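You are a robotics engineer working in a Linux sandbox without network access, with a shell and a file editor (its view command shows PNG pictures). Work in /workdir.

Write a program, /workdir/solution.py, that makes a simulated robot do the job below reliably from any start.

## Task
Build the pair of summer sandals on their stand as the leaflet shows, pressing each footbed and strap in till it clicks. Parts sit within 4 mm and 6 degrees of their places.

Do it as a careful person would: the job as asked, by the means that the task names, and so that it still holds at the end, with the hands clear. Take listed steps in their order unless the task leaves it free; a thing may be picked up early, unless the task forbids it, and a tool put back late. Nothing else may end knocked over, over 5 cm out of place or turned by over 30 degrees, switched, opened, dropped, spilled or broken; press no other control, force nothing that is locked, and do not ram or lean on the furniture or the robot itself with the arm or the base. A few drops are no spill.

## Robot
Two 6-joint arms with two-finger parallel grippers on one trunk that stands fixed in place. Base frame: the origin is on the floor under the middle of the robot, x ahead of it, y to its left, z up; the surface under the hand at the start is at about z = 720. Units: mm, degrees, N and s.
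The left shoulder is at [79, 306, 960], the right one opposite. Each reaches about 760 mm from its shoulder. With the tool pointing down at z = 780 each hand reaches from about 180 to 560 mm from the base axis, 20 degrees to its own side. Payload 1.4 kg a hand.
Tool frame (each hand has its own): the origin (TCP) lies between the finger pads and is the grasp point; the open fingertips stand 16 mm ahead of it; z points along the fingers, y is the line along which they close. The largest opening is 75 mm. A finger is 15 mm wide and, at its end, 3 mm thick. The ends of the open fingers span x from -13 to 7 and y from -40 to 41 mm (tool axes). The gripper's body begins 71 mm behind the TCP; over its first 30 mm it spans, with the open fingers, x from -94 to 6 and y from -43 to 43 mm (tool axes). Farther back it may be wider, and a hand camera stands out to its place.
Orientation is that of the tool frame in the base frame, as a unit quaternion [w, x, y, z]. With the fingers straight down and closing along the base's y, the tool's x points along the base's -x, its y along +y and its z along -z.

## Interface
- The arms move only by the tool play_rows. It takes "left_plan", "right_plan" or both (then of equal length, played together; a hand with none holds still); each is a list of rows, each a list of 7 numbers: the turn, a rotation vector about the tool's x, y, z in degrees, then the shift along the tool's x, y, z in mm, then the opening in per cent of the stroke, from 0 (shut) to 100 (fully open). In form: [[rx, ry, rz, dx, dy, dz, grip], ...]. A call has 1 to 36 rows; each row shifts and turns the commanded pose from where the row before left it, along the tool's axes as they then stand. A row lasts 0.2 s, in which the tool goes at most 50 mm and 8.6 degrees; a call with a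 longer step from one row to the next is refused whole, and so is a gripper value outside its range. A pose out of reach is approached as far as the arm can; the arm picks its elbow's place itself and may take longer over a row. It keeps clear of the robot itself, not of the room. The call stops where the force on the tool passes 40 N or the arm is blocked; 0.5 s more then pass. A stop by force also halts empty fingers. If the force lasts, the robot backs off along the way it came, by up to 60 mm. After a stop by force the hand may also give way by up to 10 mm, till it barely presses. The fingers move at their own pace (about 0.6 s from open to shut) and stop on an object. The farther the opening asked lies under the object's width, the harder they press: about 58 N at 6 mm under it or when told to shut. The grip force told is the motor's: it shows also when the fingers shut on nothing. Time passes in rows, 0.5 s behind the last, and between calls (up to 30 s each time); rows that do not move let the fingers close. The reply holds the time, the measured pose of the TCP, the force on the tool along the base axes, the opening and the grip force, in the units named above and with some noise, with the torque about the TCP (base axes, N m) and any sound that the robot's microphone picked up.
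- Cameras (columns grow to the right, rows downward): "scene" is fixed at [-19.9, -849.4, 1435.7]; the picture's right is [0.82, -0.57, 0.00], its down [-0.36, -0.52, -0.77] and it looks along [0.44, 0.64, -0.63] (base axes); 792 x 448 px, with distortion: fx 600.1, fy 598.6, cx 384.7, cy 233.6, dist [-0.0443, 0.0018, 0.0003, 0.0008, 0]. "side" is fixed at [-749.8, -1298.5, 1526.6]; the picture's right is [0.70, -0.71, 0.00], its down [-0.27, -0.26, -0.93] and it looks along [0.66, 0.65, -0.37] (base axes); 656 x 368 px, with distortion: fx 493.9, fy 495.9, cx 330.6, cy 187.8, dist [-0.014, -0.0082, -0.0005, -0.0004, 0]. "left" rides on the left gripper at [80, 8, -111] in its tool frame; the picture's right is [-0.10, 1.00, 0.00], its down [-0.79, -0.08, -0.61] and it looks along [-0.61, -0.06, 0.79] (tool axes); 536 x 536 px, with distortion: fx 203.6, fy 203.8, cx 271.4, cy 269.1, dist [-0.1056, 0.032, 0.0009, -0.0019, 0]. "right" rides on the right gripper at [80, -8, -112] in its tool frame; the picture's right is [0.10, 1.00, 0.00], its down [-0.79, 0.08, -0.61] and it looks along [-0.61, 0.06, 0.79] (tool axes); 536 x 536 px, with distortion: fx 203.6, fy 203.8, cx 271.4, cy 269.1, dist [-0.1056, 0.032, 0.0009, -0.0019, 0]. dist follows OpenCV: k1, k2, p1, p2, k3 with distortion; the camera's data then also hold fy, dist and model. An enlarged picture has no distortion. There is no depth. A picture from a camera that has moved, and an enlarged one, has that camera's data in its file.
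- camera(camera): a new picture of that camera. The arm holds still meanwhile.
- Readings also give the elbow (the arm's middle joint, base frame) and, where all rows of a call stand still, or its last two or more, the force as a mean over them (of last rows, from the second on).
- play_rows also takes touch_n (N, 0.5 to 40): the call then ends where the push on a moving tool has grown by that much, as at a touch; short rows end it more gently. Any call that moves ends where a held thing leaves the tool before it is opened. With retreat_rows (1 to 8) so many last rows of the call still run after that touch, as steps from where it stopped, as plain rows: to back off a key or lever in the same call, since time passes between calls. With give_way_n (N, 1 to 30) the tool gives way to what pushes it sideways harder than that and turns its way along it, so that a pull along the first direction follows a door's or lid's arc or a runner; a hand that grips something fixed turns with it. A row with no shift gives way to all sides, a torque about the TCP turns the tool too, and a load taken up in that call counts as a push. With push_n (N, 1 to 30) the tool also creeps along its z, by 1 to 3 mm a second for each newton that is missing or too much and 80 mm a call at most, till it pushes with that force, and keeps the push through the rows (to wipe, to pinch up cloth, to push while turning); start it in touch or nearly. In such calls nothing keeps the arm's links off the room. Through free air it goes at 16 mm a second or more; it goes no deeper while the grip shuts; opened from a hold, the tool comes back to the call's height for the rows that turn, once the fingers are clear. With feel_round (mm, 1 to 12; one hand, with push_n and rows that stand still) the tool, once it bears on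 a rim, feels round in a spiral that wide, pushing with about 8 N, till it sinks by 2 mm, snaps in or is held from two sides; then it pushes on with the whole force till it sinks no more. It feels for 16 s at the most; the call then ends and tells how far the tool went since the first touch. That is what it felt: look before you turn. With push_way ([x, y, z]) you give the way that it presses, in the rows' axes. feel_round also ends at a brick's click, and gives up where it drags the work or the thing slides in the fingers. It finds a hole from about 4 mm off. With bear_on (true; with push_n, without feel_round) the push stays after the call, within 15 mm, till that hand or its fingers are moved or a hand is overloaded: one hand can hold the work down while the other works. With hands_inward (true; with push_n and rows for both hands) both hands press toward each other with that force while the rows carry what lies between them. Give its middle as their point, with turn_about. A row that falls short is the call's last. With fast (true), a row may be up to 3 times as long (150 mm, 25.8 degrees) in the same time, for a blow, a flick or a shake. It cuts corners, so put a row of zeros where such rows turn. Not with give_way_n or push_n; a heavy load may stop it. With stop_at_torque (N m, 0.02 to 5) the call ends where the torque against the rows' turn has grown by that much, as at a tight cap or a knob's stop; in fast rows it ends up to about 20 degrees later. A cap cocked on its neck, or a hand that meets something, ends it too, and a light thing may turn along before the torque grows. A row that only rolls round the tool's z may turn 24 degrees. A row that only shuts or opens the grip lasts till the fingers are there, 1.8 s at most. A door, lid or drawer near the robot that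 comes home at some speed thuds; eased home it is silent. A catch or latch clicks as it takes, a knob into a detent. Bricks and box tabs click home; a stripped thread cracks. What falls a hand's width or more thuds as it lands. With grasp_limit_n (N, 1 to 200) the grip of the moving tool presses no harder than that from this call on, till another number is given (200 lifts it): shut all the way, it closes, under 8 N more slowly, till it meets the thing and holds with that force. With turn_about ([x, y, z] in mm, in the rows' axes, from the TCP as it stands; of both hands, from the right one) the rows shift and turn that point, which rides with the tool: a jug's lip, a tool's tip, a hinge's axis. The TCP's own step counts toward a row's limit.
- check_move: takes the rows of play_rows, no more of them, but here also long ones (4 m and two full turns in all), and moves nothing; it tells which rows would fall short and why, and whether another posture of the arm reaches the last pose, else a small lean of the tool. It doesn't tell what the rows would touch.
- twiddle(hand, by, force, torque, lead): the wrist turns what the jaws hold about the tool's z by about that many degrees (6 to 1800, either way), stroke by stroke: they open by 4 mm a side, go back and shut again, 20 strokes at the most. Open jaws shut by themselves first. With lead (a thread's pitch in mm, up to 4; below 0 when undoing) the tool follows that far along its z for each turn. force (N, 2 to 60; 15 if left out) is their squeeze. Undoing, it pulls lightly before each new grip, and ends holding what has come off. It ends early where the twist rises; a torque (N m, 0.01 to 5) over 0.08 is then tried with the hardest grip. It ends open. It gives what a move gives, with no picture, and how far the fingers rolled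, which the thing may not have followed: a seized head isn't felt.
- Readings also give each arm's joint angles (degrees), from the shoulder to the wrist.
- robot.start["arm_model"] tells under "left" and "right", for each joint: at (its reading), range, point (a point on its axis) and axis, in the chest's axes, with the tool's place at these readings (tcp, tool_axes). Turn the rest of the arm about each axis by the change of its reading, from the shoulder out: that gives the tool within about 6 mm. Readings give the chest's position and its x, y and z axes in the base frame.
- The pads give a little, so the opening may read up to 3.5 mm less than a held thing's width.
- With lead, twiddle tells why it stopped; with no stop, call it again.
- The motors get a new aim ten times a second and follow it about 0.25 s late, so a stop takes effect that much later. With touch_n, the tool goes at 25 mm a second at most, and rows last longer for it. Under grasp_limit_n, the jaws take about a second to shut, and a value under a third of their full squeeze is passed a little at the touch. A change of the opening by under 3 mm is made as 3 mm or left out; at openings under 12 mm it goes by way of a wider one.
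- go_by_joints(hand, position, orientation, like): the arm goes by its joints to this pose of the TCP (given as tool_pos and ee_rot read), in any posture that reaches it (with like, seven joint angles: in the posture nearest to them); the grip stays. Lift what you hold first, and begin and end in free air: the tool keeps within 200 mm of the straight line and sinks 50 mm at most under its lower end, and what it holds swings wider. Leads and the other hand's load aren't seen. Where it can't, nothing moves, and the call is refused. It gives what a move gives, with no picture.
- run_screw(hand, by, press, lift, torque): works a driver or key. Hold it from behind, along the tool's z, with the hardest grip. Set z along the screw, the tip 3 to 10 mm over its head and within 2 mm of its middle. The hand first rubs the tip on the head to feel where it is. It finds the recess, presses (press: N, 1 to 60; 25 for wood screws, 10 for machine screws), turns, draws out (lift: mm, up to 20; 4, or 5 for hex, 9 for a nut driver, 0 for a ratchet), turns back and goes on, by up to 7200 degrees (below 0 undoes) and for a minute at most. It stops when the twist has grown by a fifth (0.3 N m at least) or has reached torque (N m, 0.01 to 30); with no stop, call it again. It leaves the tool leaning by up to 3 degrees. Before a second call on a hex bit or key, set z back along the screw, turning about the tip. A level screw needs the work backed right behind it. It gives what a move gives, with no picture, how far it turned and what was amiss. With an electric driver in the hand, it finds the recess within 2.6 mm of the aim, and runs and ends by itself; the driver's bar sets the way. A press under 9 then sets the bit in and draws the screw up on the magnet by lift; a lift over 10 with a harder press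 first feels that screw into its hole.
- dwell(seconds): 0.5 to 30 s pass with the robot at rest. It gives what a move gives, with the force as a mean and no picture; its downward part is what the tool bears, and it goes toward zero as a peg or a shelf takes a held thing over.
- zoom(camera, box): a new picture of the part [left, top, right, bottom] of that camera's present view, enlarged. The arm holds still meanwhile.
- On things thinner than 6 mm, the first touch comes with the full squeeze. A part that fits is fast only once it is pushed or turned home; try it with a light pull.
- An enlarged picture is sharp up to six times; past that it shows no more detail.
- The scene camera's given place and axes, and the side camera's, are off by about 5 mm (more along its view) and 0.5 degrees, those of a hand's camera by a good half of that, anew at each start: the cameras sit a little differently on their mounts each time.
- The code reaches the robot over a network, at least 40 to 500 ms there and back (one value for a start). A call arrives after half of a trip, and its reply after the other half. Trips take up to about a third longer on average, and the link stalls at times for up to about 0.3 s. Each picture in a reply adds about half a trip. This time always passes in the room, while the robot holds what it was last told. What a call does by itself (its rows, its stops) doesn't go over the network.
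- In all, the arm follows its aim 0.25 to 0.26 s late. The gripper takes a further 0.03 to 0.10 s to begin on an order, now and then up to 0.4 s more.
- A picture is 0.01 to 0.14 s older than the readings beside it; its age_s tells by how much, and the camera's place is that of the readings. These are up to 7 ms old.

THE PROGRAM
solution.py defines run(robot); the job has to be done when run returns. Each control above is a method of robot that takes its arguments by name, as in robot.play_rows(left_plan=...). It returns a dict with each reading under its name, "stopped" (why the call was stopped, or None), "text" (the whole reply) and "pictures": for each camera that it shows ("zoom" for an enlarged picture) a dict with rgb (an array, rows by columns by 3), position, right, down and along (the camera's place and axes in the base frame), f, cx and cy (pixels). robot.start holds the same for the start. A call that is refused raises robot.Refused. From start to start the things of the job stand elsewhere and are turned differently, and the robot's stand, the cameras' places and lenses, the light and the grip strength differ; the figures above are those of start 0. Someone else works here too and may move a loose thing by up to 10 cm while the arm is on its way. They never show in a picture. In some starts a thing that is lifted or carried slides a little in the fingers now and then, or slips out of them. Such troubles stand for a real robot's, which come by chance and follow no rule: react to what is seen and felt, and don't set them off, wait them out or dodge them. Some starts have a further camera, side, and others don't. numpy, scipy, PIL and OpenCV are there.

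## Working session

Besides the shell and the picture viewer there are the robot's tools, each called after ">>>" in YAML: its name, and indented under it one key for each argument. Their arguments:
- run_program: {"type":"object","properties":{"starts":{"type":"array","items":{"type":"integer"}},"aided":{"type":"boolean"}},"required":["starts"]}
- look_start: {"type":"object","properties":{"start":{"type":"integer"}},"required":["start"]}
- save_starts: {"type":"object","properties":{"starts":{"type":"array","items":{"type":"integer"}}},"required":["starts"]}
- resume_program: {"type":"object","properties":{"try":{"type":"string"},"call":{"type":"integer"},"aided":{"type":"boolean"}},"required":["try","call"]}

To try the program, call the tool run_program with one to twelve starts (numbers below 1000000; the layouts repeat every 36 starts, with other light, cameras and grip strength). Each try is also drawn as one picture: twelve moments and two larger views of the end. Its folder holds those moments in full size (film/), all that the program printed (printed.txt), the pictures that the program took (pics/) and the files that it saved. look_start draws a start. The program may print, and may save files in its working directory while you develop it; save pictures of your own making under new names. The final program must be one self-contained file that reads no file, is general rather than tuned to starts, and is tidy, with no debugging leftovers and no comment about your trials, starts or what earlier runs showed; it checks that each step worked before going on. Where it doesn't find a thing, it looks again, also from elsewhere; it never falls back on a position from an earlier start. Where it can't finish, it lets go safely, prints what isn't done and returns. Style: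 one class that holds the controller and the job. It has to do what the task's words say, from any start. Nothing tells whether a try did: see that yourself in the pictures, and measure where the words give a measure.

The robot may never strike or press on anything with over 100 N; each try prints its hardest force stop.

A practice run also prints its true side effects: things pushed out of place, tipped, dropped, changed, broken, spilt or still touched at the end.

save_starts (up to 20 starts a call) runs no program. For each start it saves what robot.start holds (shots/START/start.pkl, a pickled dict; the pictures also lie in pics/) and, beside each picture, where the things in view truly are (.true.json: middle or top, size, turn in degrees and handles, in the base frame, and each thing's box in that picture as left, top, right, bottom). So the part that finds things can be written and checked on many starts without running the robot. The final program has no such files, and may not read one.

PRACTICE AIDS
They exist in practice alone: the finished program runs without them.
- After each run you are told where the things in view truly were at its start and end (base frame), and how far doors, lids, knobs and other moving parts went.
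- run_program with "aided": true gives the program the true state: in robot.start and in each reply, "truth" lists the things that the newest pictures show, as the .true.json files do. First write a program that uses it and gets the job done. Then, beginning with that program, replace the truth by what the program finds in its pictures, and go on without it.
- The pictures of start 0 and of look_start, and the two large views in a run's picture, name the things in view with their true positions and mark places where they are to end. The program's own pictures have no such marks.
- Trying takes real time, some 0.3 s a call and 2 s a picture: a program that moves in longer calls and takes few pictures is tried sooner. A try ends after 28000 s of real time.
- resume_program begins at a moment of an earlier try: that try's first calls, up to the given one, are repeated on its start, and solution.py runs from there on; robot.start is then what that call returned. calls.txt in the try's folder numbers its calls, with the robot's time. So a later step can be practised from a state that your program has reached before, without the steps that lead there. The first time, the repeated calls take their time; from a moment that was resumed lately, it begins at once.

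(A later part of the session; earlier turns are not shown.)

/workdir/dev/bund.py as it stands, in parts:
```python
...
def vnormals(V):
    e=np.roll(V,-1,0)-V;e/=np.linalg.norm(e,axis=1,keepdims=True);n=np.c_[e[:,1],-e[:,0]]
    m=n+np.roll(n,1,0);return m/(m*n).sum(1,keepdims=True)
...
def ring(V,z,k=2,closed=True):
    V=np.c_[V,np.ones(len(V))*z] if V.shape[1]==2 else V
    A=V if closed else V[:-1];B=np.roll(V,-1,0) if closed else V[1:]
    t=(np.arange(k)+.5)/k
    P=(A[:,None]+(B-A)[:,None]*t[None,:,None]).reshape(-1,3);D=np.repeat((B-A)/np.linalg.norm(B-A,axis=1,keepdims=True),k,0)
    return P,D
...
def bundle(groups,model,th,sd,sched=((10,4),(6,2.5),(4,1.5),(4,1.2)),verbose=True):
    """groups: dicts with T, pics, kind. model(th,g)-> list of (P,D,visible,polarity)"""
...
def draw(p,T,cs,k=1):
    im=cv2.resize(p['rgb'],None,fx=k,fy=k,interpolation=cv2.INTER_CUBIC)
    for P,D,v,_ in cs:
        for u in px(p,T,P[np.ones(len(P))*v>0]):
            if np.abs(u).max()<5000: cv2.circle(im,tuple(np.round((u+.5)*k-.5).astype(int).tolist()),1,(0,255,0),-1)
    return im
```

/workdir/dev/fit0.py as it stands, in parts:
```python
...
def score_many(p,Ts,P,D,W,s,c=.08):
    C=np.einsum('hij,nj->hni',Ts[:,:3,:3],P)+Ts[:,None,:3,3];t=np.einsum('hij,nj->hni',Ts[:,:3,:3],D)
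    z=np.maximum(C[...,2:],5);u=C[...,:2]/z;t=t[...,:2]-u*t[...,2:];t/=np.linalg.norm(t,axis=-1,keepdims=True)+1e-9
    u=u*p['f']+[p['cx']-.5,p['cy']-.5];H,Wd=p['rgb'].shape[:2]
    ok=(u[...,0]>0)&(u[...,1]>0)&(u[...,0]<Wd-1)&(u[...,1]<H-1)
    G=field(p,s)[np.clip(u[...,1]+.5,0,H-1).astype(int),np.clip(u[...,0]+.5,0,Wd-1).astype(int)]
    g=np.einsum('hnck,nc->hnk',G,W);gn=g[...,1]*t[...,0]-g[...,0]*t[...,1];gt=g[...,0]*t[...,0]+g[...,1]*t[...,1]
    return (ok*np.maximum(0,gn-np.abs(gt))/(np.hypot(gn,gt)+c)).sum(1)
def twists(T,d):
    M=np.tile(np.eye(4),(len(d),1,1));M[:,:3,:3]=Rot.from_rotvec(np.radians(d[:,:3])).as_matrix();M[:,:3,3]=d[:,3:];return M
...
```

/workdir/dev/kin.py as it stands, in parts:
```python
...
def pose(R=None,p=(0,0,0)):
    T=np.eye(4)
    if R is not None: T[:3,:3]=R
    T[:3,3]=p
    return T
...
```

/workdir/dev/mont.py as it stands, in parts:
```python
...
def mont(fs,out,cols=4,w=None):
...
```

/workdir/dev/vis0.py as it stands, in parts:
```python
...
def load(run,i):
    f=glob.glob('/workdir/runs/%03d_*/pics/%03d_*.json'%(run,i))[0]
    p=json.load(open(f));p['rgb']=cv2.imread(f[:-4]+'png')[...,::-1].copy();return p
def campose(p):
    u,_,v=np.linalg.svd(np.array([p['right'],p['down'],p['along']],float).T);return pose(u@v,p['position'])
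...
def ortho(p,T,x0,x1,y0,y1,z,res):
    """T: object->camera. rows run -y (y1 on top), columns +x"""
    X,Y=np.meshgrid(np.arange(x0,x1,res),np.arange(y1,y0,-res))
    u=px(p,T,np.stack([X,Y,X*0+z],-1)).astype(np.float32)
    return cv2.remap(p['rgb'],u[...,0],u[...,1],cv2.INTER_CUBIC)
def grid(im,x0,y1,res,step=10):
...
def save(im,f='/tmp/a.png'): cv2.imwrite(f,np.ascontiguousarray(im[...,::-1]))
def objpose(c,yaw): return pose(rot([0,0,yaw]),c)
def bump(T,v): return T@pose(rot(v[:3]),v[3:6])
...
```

View /tmp/a.png

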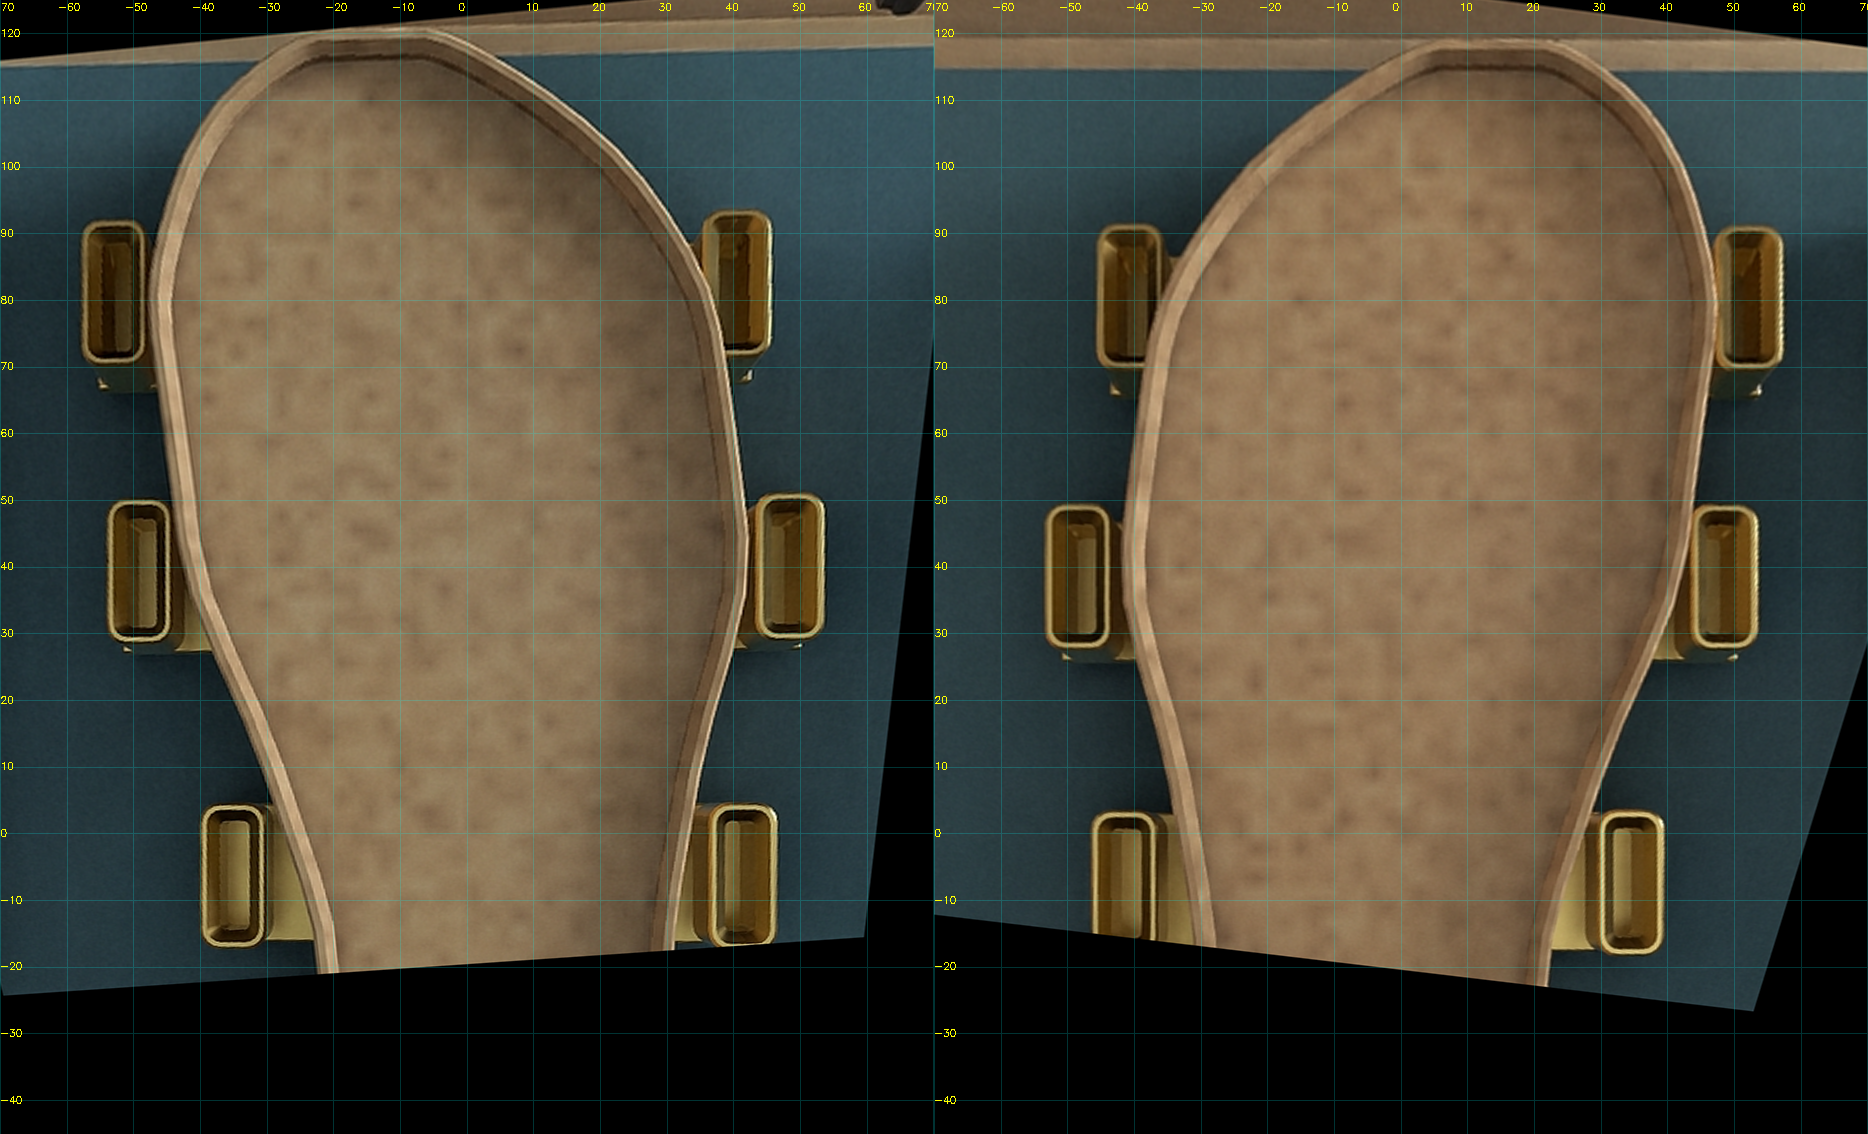

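```bash
cd /workdir/dev; cat > m6.py <<'E'
from fit0 import *
import pickle,sys
V=np.load('Vprint2.npy');VN=vnormals(V)
def planes(H):
    H=np.asarray(H,float);F=np.array([[0,1,2,3],[4,5,6,7],[0,1,5,4],[1,2,6,5],[2,3,7,6],[3,0,4,7]])
    Q=H[:,F];n=np.cross(Q[:,:,2]-Q[:,:,0],Q[:,:,3]-Q[:,:,1]);n/=np.linalg.norm(n,axis=-1,keepdims=True)
    c=Q.mean(2);n*=np.sign(((c-H.mean(1)[:,None])*n).sum(-1))[...,None];return n,(n*c).sum(-1)
def hidden(pl,cam,P,shrink=.35):
    n,d=pl;a=np.einsum('mkj,nj->nmk',n,P)-d+shrink;b=np.einsum('mkj,nj->nmk',n,cam-P)
    t=-a/np.where(np.abs(b)<1e-9,1e-9,b);t0=np.where(b<0,t,0).max(2);t1=np.where(b>=0,t,1).min(2);return (t0<t1).any(1)
def prism(Q,z0,z1): return np.r_[np.c_[Q,[z0]*4],np.c_[Q,[z1]*4]]
def rect(cx,cy,hx,hy): return np.array([[cx-hx,cy-hy],[cx+hx,cy-hy],[cx+hx,cy+hy],[cx-hx,cy+hy]])
def slabs(V,z0,z1): return [prism(np.array([V[i],V[i+1],V[38-i],V[39-i]]),z0,z1) for i in range(19)]
def groups(name):
    O=pickle.load(open('views.pkl','rb'));G=[]
    for s in (7,20,10,15):
        log,mount,TR=pickle.load(open(f'/workdir/runs/008_start{s}/log.pkl','rb'));last={}
        for e in log:
            if (s,e['k']) in O: last[e['cam']]=O[s,e['k']]['Cw']
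            elif e['thing']['name']=='sandal stand': last.pop(e['cam'],None)
            t=e['thing']
            if name in t['name'] and e['cam'] in last:
                G.append(dict(C=last[e['cam']],pics=[e['pic']],t=t,side=-1 if 'left' in t['name'] else 1,key=(s,e['k'],e['cam'])))
    return G
def facing(P,D,cam): return ((cam-P)*np.c_[D[:,1],-D[:,0],0*D[:,0]]).sum(1)/np.linalg.norm(cam-P,axis=1)
def flat(cs):
    k=[np.ones(len(c[0]))*c[2]>0 for c in cs]
    return np.concatenate([c[0][m] for c,m in zip(cs,k)]),np.concatenate([c[1][m] for c,m in zip(cs,k)])
def vis(g,cs,H):
    key=g['T'].tobytes()
    if g.get('vk')!=key:
        pl=planes(H);cam=inv(g['T'])[:3,3];g['vk']=key;g['vis']=[~hidden(pl,cam,c[0]) for c in cs]
    return [(c[0],c[1],c[2]*v,c[3]) for c,v in zip(cs,g['vis'])]
names='xb0 xb1 yb xw0 xw1 yw xr0 xr1 yr zs hx hy ix iy off1 off2 z2 zsole offsole'.split()
th=np.r_[np.zeros(40),-35.2,41.4,-7,-49.2,48.3,39,-53,40.7,81,21,4.8,10.6,3.7,9.5,-1.1,-3.3,21,3,0]
def plat(th,g):
    s=g['side'];Vo=V+VN*th[:40,None];cam=inv(g['T'])[:3,3];k=th[40:];m=lambda X:(X*[s,1])[::s]
    cs=[]
    P,D=ring(m(Vo),24,2);f=facing(P,D,cam);cs.append((P,D,(f<0)*1.,None))
    P,D=ring(m(Vo+VN*k[14]),24,2);cs.append((P,D,(f>.2)*.3,None))
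    P,D=ring(m(Vo+VN*k[18]),0,2);cs.append((P,D,(f>.2)*1.,None))
    P,D=ring(m(Vo+VN*k[18]),k[17],2);cs.append((P,D,(f>.3)*1.,(.7,0,-.7)));cs[-1]=(P,-D,cs[-1][2],(.7,0,-.7))
    H=slabs(m(Vo) if s>0 else (Vo*[s,1]),0,24)
    for i in range(3):
        for j in range(2):
            P,D=ring(rect(s*k[3*i+j],k[3*i+2],k[10],k[11]),k[9],6);keep=np.tile([0,0,1,1,0,0,0,1,1,1,1,0],2);cs.append((P,D,keep*1.,None))
            P,D=ring(rect(s*k[3*i+j],k[3*i+2],k[12],k[13]),k[9],6);cs.append((P,D,keep*1.,None))
            H.append(prism(rect(s*k[3*i+j],k[3*i+2],k[10],k[11]),1,k[9]))
    return vis(g,cs,H)
if __name__=='__main__':
    G=groups('platform')
    for g in G:
        t=g['t'];g['T']=inv(g['C'])@objpose([*t['centre'][:2],729],t['yaw'])@pose(None,[2.3*g['side'],0,0])
    for g in G:
        cs=plat(th,g);P,D=flat(cs[:1]+cs[2:3]);p=g['pics'][0]
        rng=np.random.default_rng(0);d=rng.normal(size=(600,6))*[.1,.1,.5,1.2,1.2,.3]
        sc=score_many(p,g['T']@twists(g['T'],d),P,D,np.tile([-.7,0,.7],(len(P),1)),1.5);g['T']=bump(g['T'],d[sc.argmax()]);g['sc']=sc.max()/len(P)
        del p[('F',1.5)]
    G=[g for g in G if g['sc']>.35];print(len(G))
    th=bundle(G,plat,th,np.r_[np.zeros(40),np.ones(15),0,0,1,1],((4,1.5),(3,1.)),False)
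    th=bundle(G,plat,th,np.r_[np.ones(40)*.3,np.ones(15),0,0,1,1],((3,1.),),False)
    print(th[:40],dict(zip(names,th[40:].round(2).tolist())))
    pickle.dump((th,[(g['key'],g['T']) for g in G]),open('plat.pkl','wb'))
    from mont import mont
    G.sort(key=lambda g:np.linalg.norm(g['T'][:3,3])/g['pics'][0]['f'])
    mont([draw(g['pics'][0],g['T'],plat(th,g),2) for g in G[:8:2]],'/tmp/a.png',2,900)
E
time python3 m6.py
```

```text
67
[ 0.05  0.02  0.01 -0.13 -0.05 -0.07  0.06  0.09  0.01 -0.02  0.06  0.09 -0.03 -0.04  0.02  0.06  0.06 -0.14  0.06 -0.05 -0.07  0.06  0.03  0.04  0.06  0.03  0.07  0.06
 -0.   -0.03 -0.04 -0.02 -0.06 -0.02 -0.02 -0.09 -0.05 -0.03 -0.04  0.07] {'xb0': -35.17, 'xb1': 40.95, 'yb': -7.2, 'xw0': -49.33, 'xw1': 47.92, 'yw': 38.96, 'xr0': -53.11, 'xr1': 40.06, 'yr': 80.84, 'zs': 21.01, 'hx': 4.08, 'hy': 10.17, 'ix': 4.04, 'iy': 9.86, 'off1': 0.02, 'off2': -3.3, 'z2': 21.0, 'zsole': 3.77, 'offsole': -0.59}
real	0m32.854s
user	0m48.111s
sys	0m0.308s
```

View /tmp/a.png

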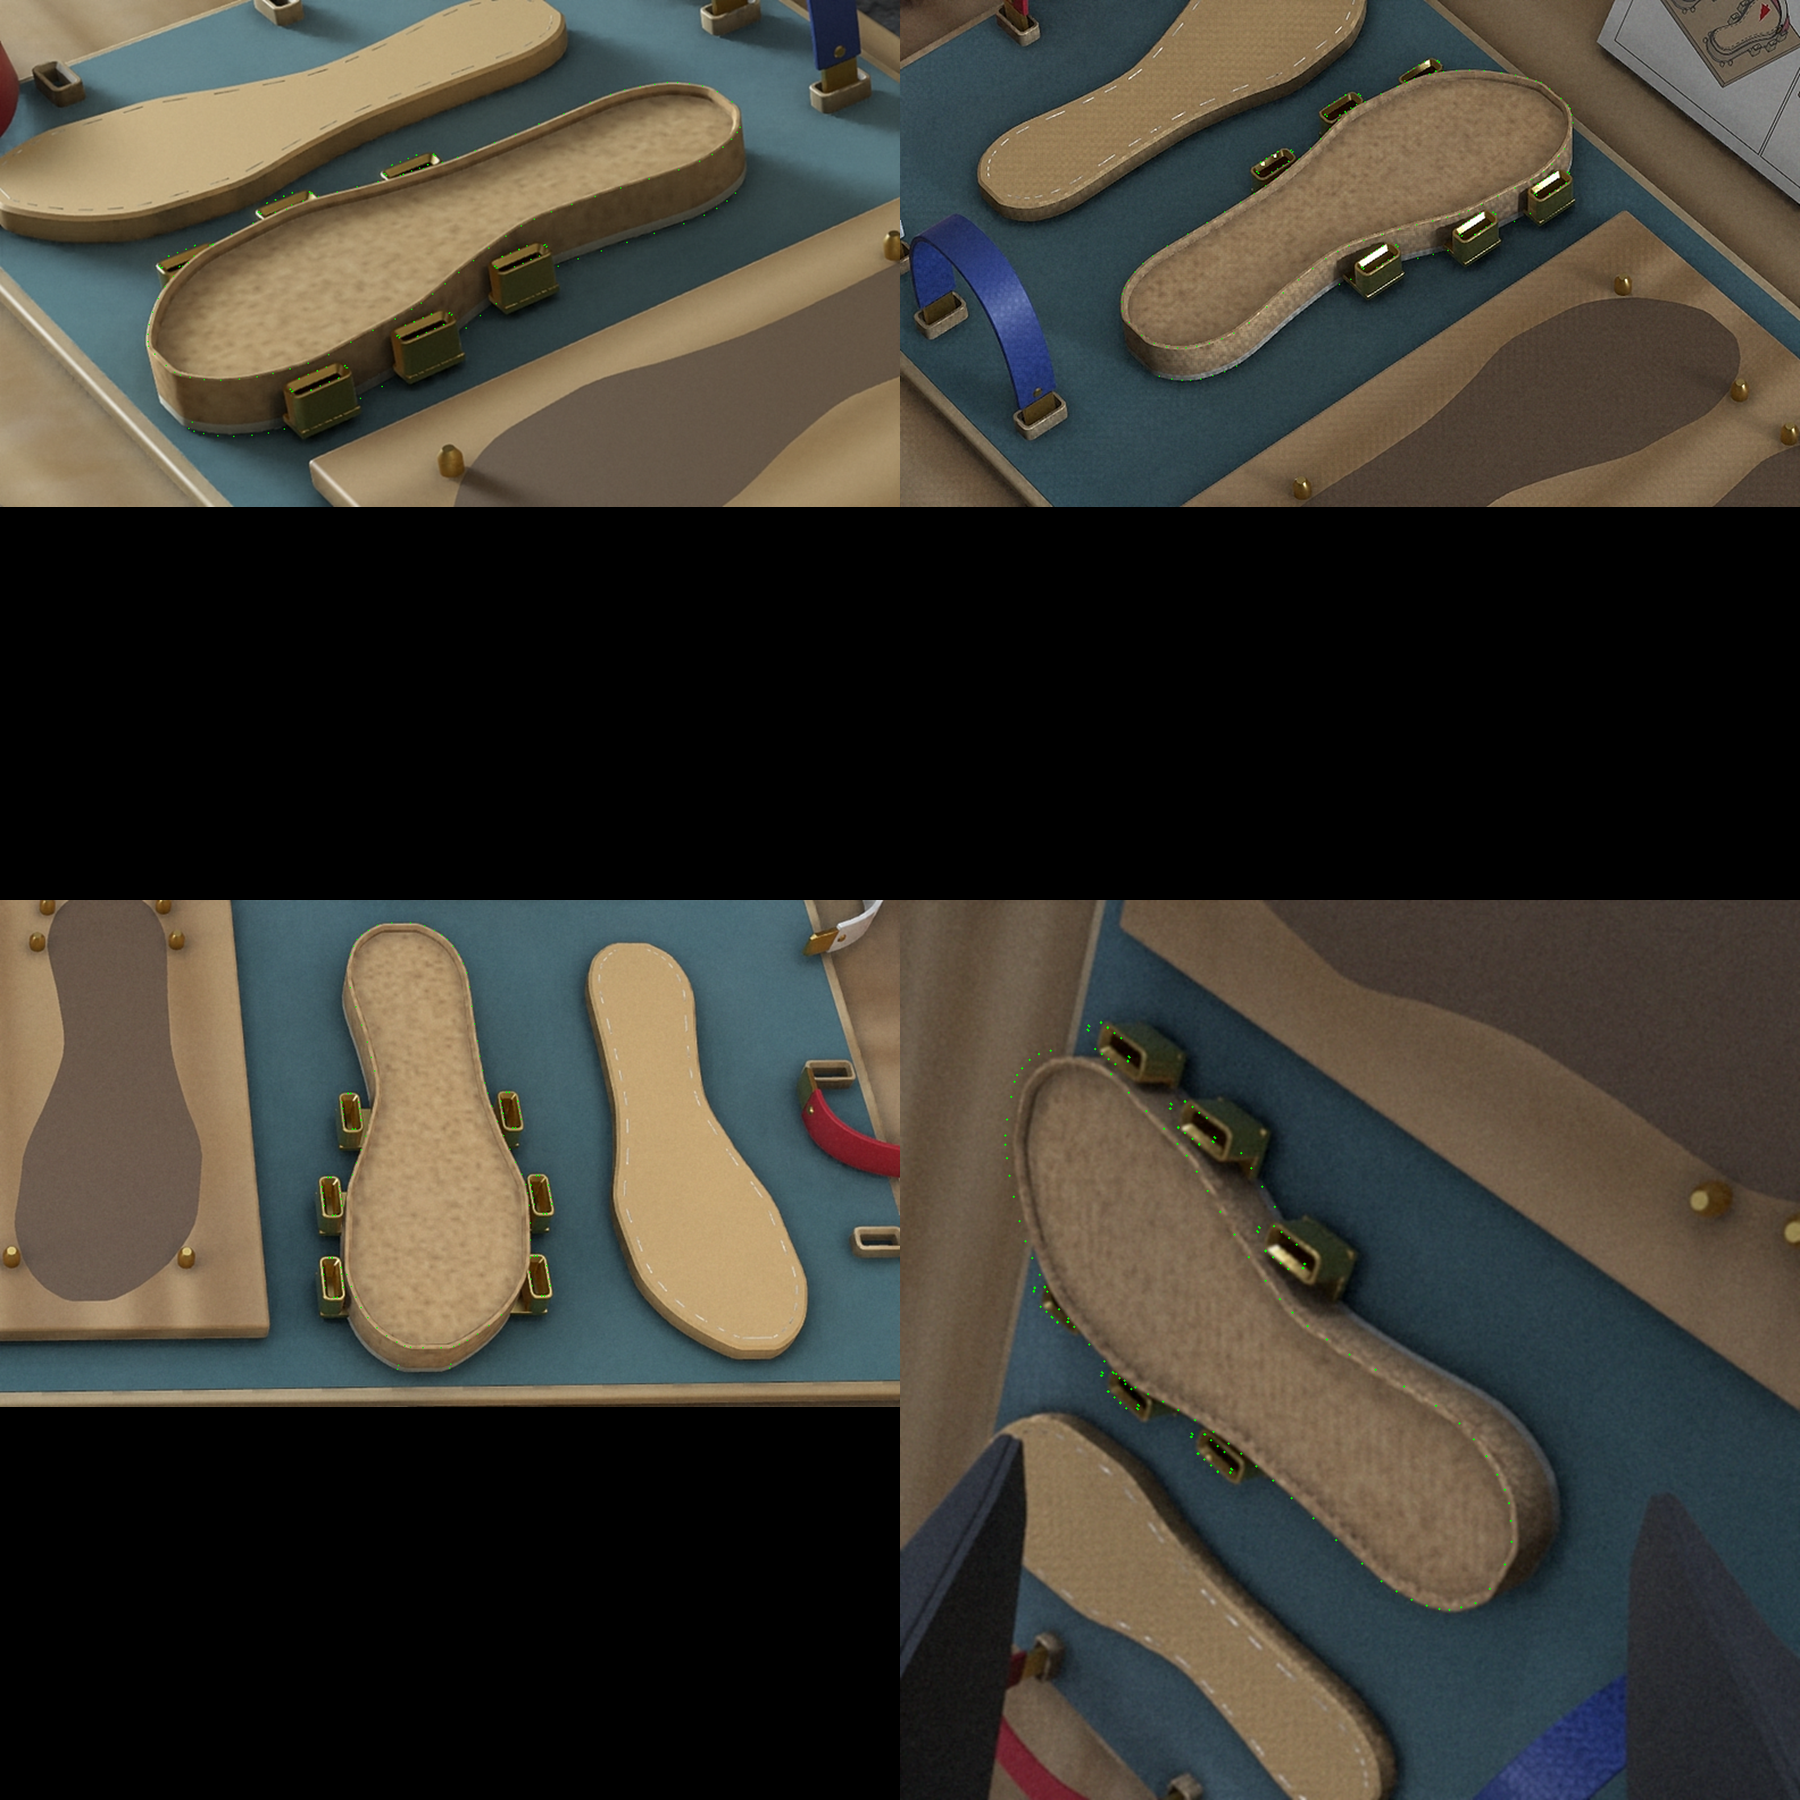

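```bash
cd /workdir
cd dev; cat > m7.py <<'E'
from m6 import *
def bed(th,g):
    s=g['side'];Vo=V+VN*(th[:40,None]+th[40]);cam=inv(g['T'])[:3,3];k=th[41:];m=lambda X:(X*[s,1])[::s]
    cs=[]
    P,D=ring(m(Vo+VN*k[0]),12,2);f=facing(P,D,cam);cs.append((P,D,(f<-.75)*1.,(-.7,0,.7)))
    cs.append((P,D,(f>.2)*.3,None))
    P,D=ring(m(Vo),k[1],2);cs.append((P,D,((f<-.05)&(f>-.6))*1.,(-.7,0,.7)));cs.append((P,D,(f>.2)*.3,None))
    P,D=ring(m(Vo),k[2],2);cs.append((P,D,((f>.05)&(f<.5))*1.,(-.7,0,.7)))
    return vis(g,cs,slabs((Vo+VN*k[0])*[s,1],1,11.5))
def strapcurve(a,z0,b,p,n=24):
    t=np.linspace(0,np.pi,400);c,s=np.cos(t),np.sin(t)
    X=np.c_[a*np.sign(c)*np.abs(c)**(2/p),z0+b*np.abs(s)**(2/p)]
    l=np.r_[0,np.cumsum(np.linalg.norm(np.diff(X,axis=0),axis=1))];u=np.linspace(0,l[-1],n+1)
    return np.c_[np.interp(u,l,X[:,0]),np.interp(u,l,X[:,1])]
if __name__=='__main__':
    G=groups('footbed');th=np.r_[np.zeros(40),-4.5,-1.2,10.8,.5]
    for g in G:
        t=g['t'];g['T']=inv(g['C'])@objpose([*t['centre'][:2],729],t['yaw'])@pose(None,[2.9*g['side'],0,0])
        cs=bed(th,g);P,D=flat([cs[0],cs[2],cs[4]]);p=g['pics'][0]
        rng=np.random.default_rng(0);d=rng.normal(size=(1500,6))*[.1,.1,.6,1.3,1.3,.3]
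        sc=score_many(p,g['T']@twists(g['T'],d),P,D,np.tile([-.7,0,.7],(len(P),1)),1.5);g['T']=bump(g['T'],d[sc.argmax()]);g['sc']=sc.max()/len(P)
        del p[('F',1.5)]
    G=[g for g in G if g['sc']>.45];print(len(G))
    th=bundle(G,bed,th,np.r_[np.zeros(40),1,1,1,1],((4,1.5),(3,1.)),False)
    th=bundle(G,bed,th,np.r_[np.ones(40)*.2,1,1,1,1],((3,1.),),False)
    print(th)
    print(np.array([(g['C']@g['T'])[2,3] for g in G]))
    ims=[]
    for i,c,z in((27,[475,-586],740),(23,[339,-599],740)):
        p=load(7,i);ims.append(grid(ortho(p,inv(campose(p))@objpose([*c,0],15 if i==27 else -60),-70,70,-60,60,z,.2),-70,60,.2))
    save(np.hstack(ims))
E
python3 m7.py
```

```text
26
[ 0.03  0.04  0.06 -0.03 -0.01 -0.04  0.06  0.06 -0.01 -0.03 -0.01  0.01 -0.05 -0.06 -0.04  0.13  0.05 -0.05 -0.02  0.02  0.02 -0.03 -0.04  0.02  0.03 -0.04  0.03 -0.02
  0.05 -0.03  0.   -0.03  0.03  0.01  0.02 -0.04 -0.05  0.05 -0.01 -0.03 -3.71 -1.57 10.53  1.29]
[723.43 723.83 727.8  725.73 725.04 729.95 723.69 727.1  724.94 726.37 726.41 727.21 724.98 731.25 725.67 725.32 726.12 726.36 726.29 726.59 732.15 725.35 725.7  728.46
 725.55 726.29]
```

View /tmp/a.png

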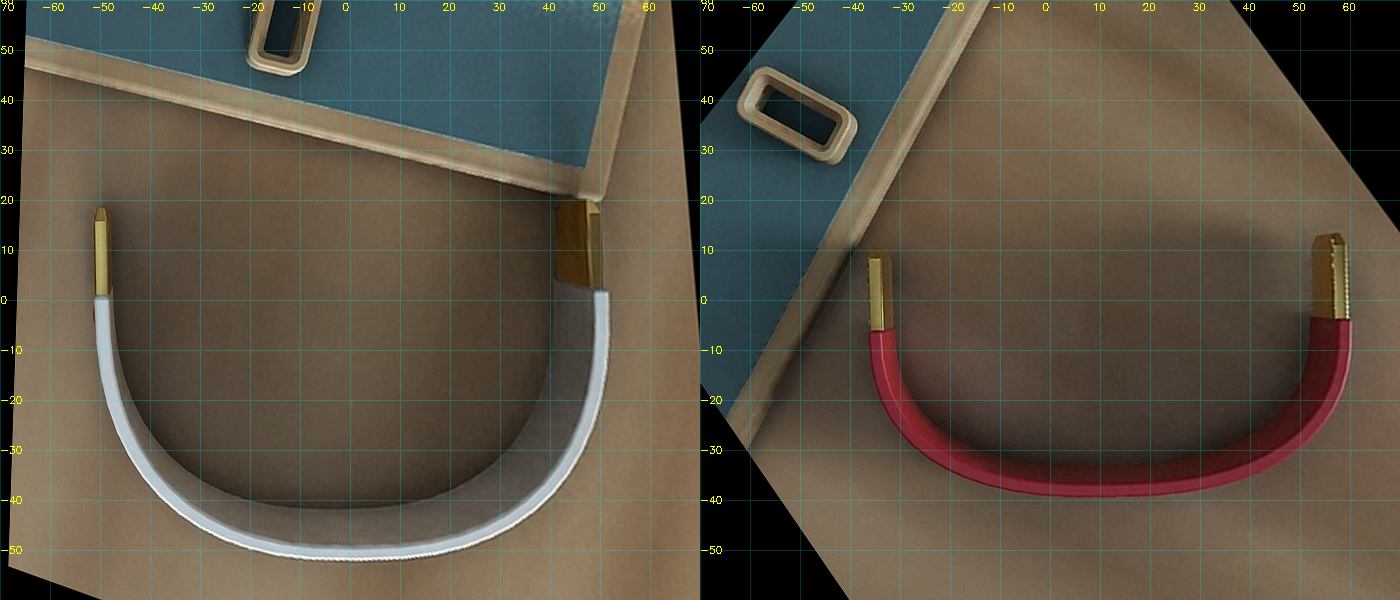

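```bash
cd /workdir; ls dev runs; cat dev/kin.py
```

```text
dev:
G7.pkl
T72.npy
Vprint.npy
Vprint2.npy
__pycache__
bund.py
cap.py
fit0.py
kin.py
m1.py
m2.py
m3.py
m4.py
m5.py
m6.py
m7.py
mont.py
plat.pkl
views.pkl
vis0.py

runs:
002_start1
004_start0
005_start0
006_start0
007_start34
008_start10
008_start15
008_start20
008_start7
import numpy as np
from scipy.spatial.transform import Rotation as Rot
np.set_printoptions(precision=2,suppress=True,linewidth=170)
def rot(v): return Rot.from_rotvec(np.radians(np.asarray(v,float))).as_matrix()
def rvec(R): return np.degrees(Rot.from_matrix(R).as_rotvec())
def pose(R=None,p=(0,0,0)):
    T=np.eye(4)
    if R is not None: T[:3,:3]=R
    T[:3,3]=p
    return T
def inv(T): return pose(T[:3,:3].T,-T[:3,:3].T@T[:3,3])
def apply(T,P): return np.asarray(P,float)@T[:3,:3].T+T[:3,3]
DOWN=np.diag([-1.,1,-1])
SIDE={'left':1,'right':-1}
LO=np.array([-148,-88,2,-88,2,-118.]);HI=np.array([173,118,175,88,178,118.])
def fk(h,q):
    s=SIDE[h]
    R1=rot([0,0,-s*q[0]]);R2=R1@rot([0,q[1],0]);R3=R2@rot([0,q[2]-90,0]);R4=R3@rot([0,q[3]-90,0])
    R5=R4@rot([s*(q[4]-90),0,0]);R6=R5@rot([0,0,s*q[5]])
    p=np.array([60,300*s,960.])+R1@[20,0,0]+R2@[0,0,264]+R3@[245,0,60]+R4@[0,0,-74]+R6@[-44,0,-166.3]
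    return pose(R6@DOWN,p)
def ik(h,T):
    s=SIDE[h];T=np.asarray(T)
    x,z=T[...,:3,0],T[...,:3,2]
    W=T[...,:3,3]-44*x-166.3*z-[60,300*s,960.]
    yaw=np.arctan2(W[...,1],W[...,0]);c,n=np.cos(yaw),np.sin(yaw)
    zr,zt,zu=z[...,0]*c+z[...,1]*n,-z[...,0]*n+z[...,1]*c,z[...,2]
    xr,xt,xu=x[...,0]*c+x[...,1]*n,-x[...,0]*n+x[...,1]*c,x[...,2]
    pitch=np.arctan2(-zr,-zu);sw=np.arcsin(np.clip(zt,-1,1))
    r=np.hypot(W[...,0],W[...,1])-20+74*np.sin(pitch);u=W[...,2]+74*np.cos(pitch)
    L1,L2=264,np.hypot(245,60)
    d=np.hypot(r,u);ce=(d*d-L1*L1-L2*L2)/(2*L1*L2)
    bend=np.arccos(np.clip(ce,-1,1))
    q2=np.arctan2(r,u)-np.arctan2(L2*np.sin(bend),L1+L2*np.cos(bend))
    q3=bend+np.arctan2(60,245)
    q4=pitch-q2-q3+np.pi
    ax=xr*np.cos(pitch)-xu*np.sin(pitch)
    ay=xt*np.cos(sw)+(xr*np.sin(pitch)+xu*np.cos(pitch))*np.sin(sw)
    roll=np.arctan2(-ay,-ax)
    q=np.degrees(np.stack([-s*yaw,q2,q3,(q4+np.pi)%(2*np.pi)-np.pi,np.pi/2+s*sw,s*roll],-1))
    return q,L1+L2-d
def tool(r,h):
    q=r[h+'_ee_rot'];return pose(Rot.from_quat([*q[1:],q[0]]).as_matrix(),r[h+'_tool_pos'])
def joints(r,h): return np.delete(np.array(r[h+'_joint angles'],float),2)
def quat(R):
    q=Rot.from_matrix(R).as_quat();return [float(q[3]),*map(float,q[:3])]
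def rows(A,B,grip,step=40,turn=7):
    d=np.linalg.norm(B[:3,3]-A[:3,3]);w=rvec(A[:3,:3].T@B[:3,:3])
    n=max(1,int(np.ceil(max(d/step,np.linalg.norm(w)/turn))))
    out=[];P=A
    for i in range(1,n+1):
        Q=pose(A[:3,:3]@rot(w*i/n),A[:3,3]+(B[:3,3]-A[:3,3])*i/n)
        D=inv(P)@Q;out.append([*map(float,rvec(D[:3,:3])),*map(float,D[:3,3]),grip]);P=Q
    return out
if __name__=='__main__':
    rng=np.random.default_rng(0)
    for h in SIDE:
        for i in range(3):
            q=rng.uniform([-60,0,30,-50,40,-100],[60,70,130,80,140,100]);print(q,ik(h,fk(h,q)))
    import pickle
    S=pickle.load(open('/workdir/shots/0/start.pkl','rb'))
    for h in SIDE: print(fk(h,joints(S,h))-tool(S,h))
```

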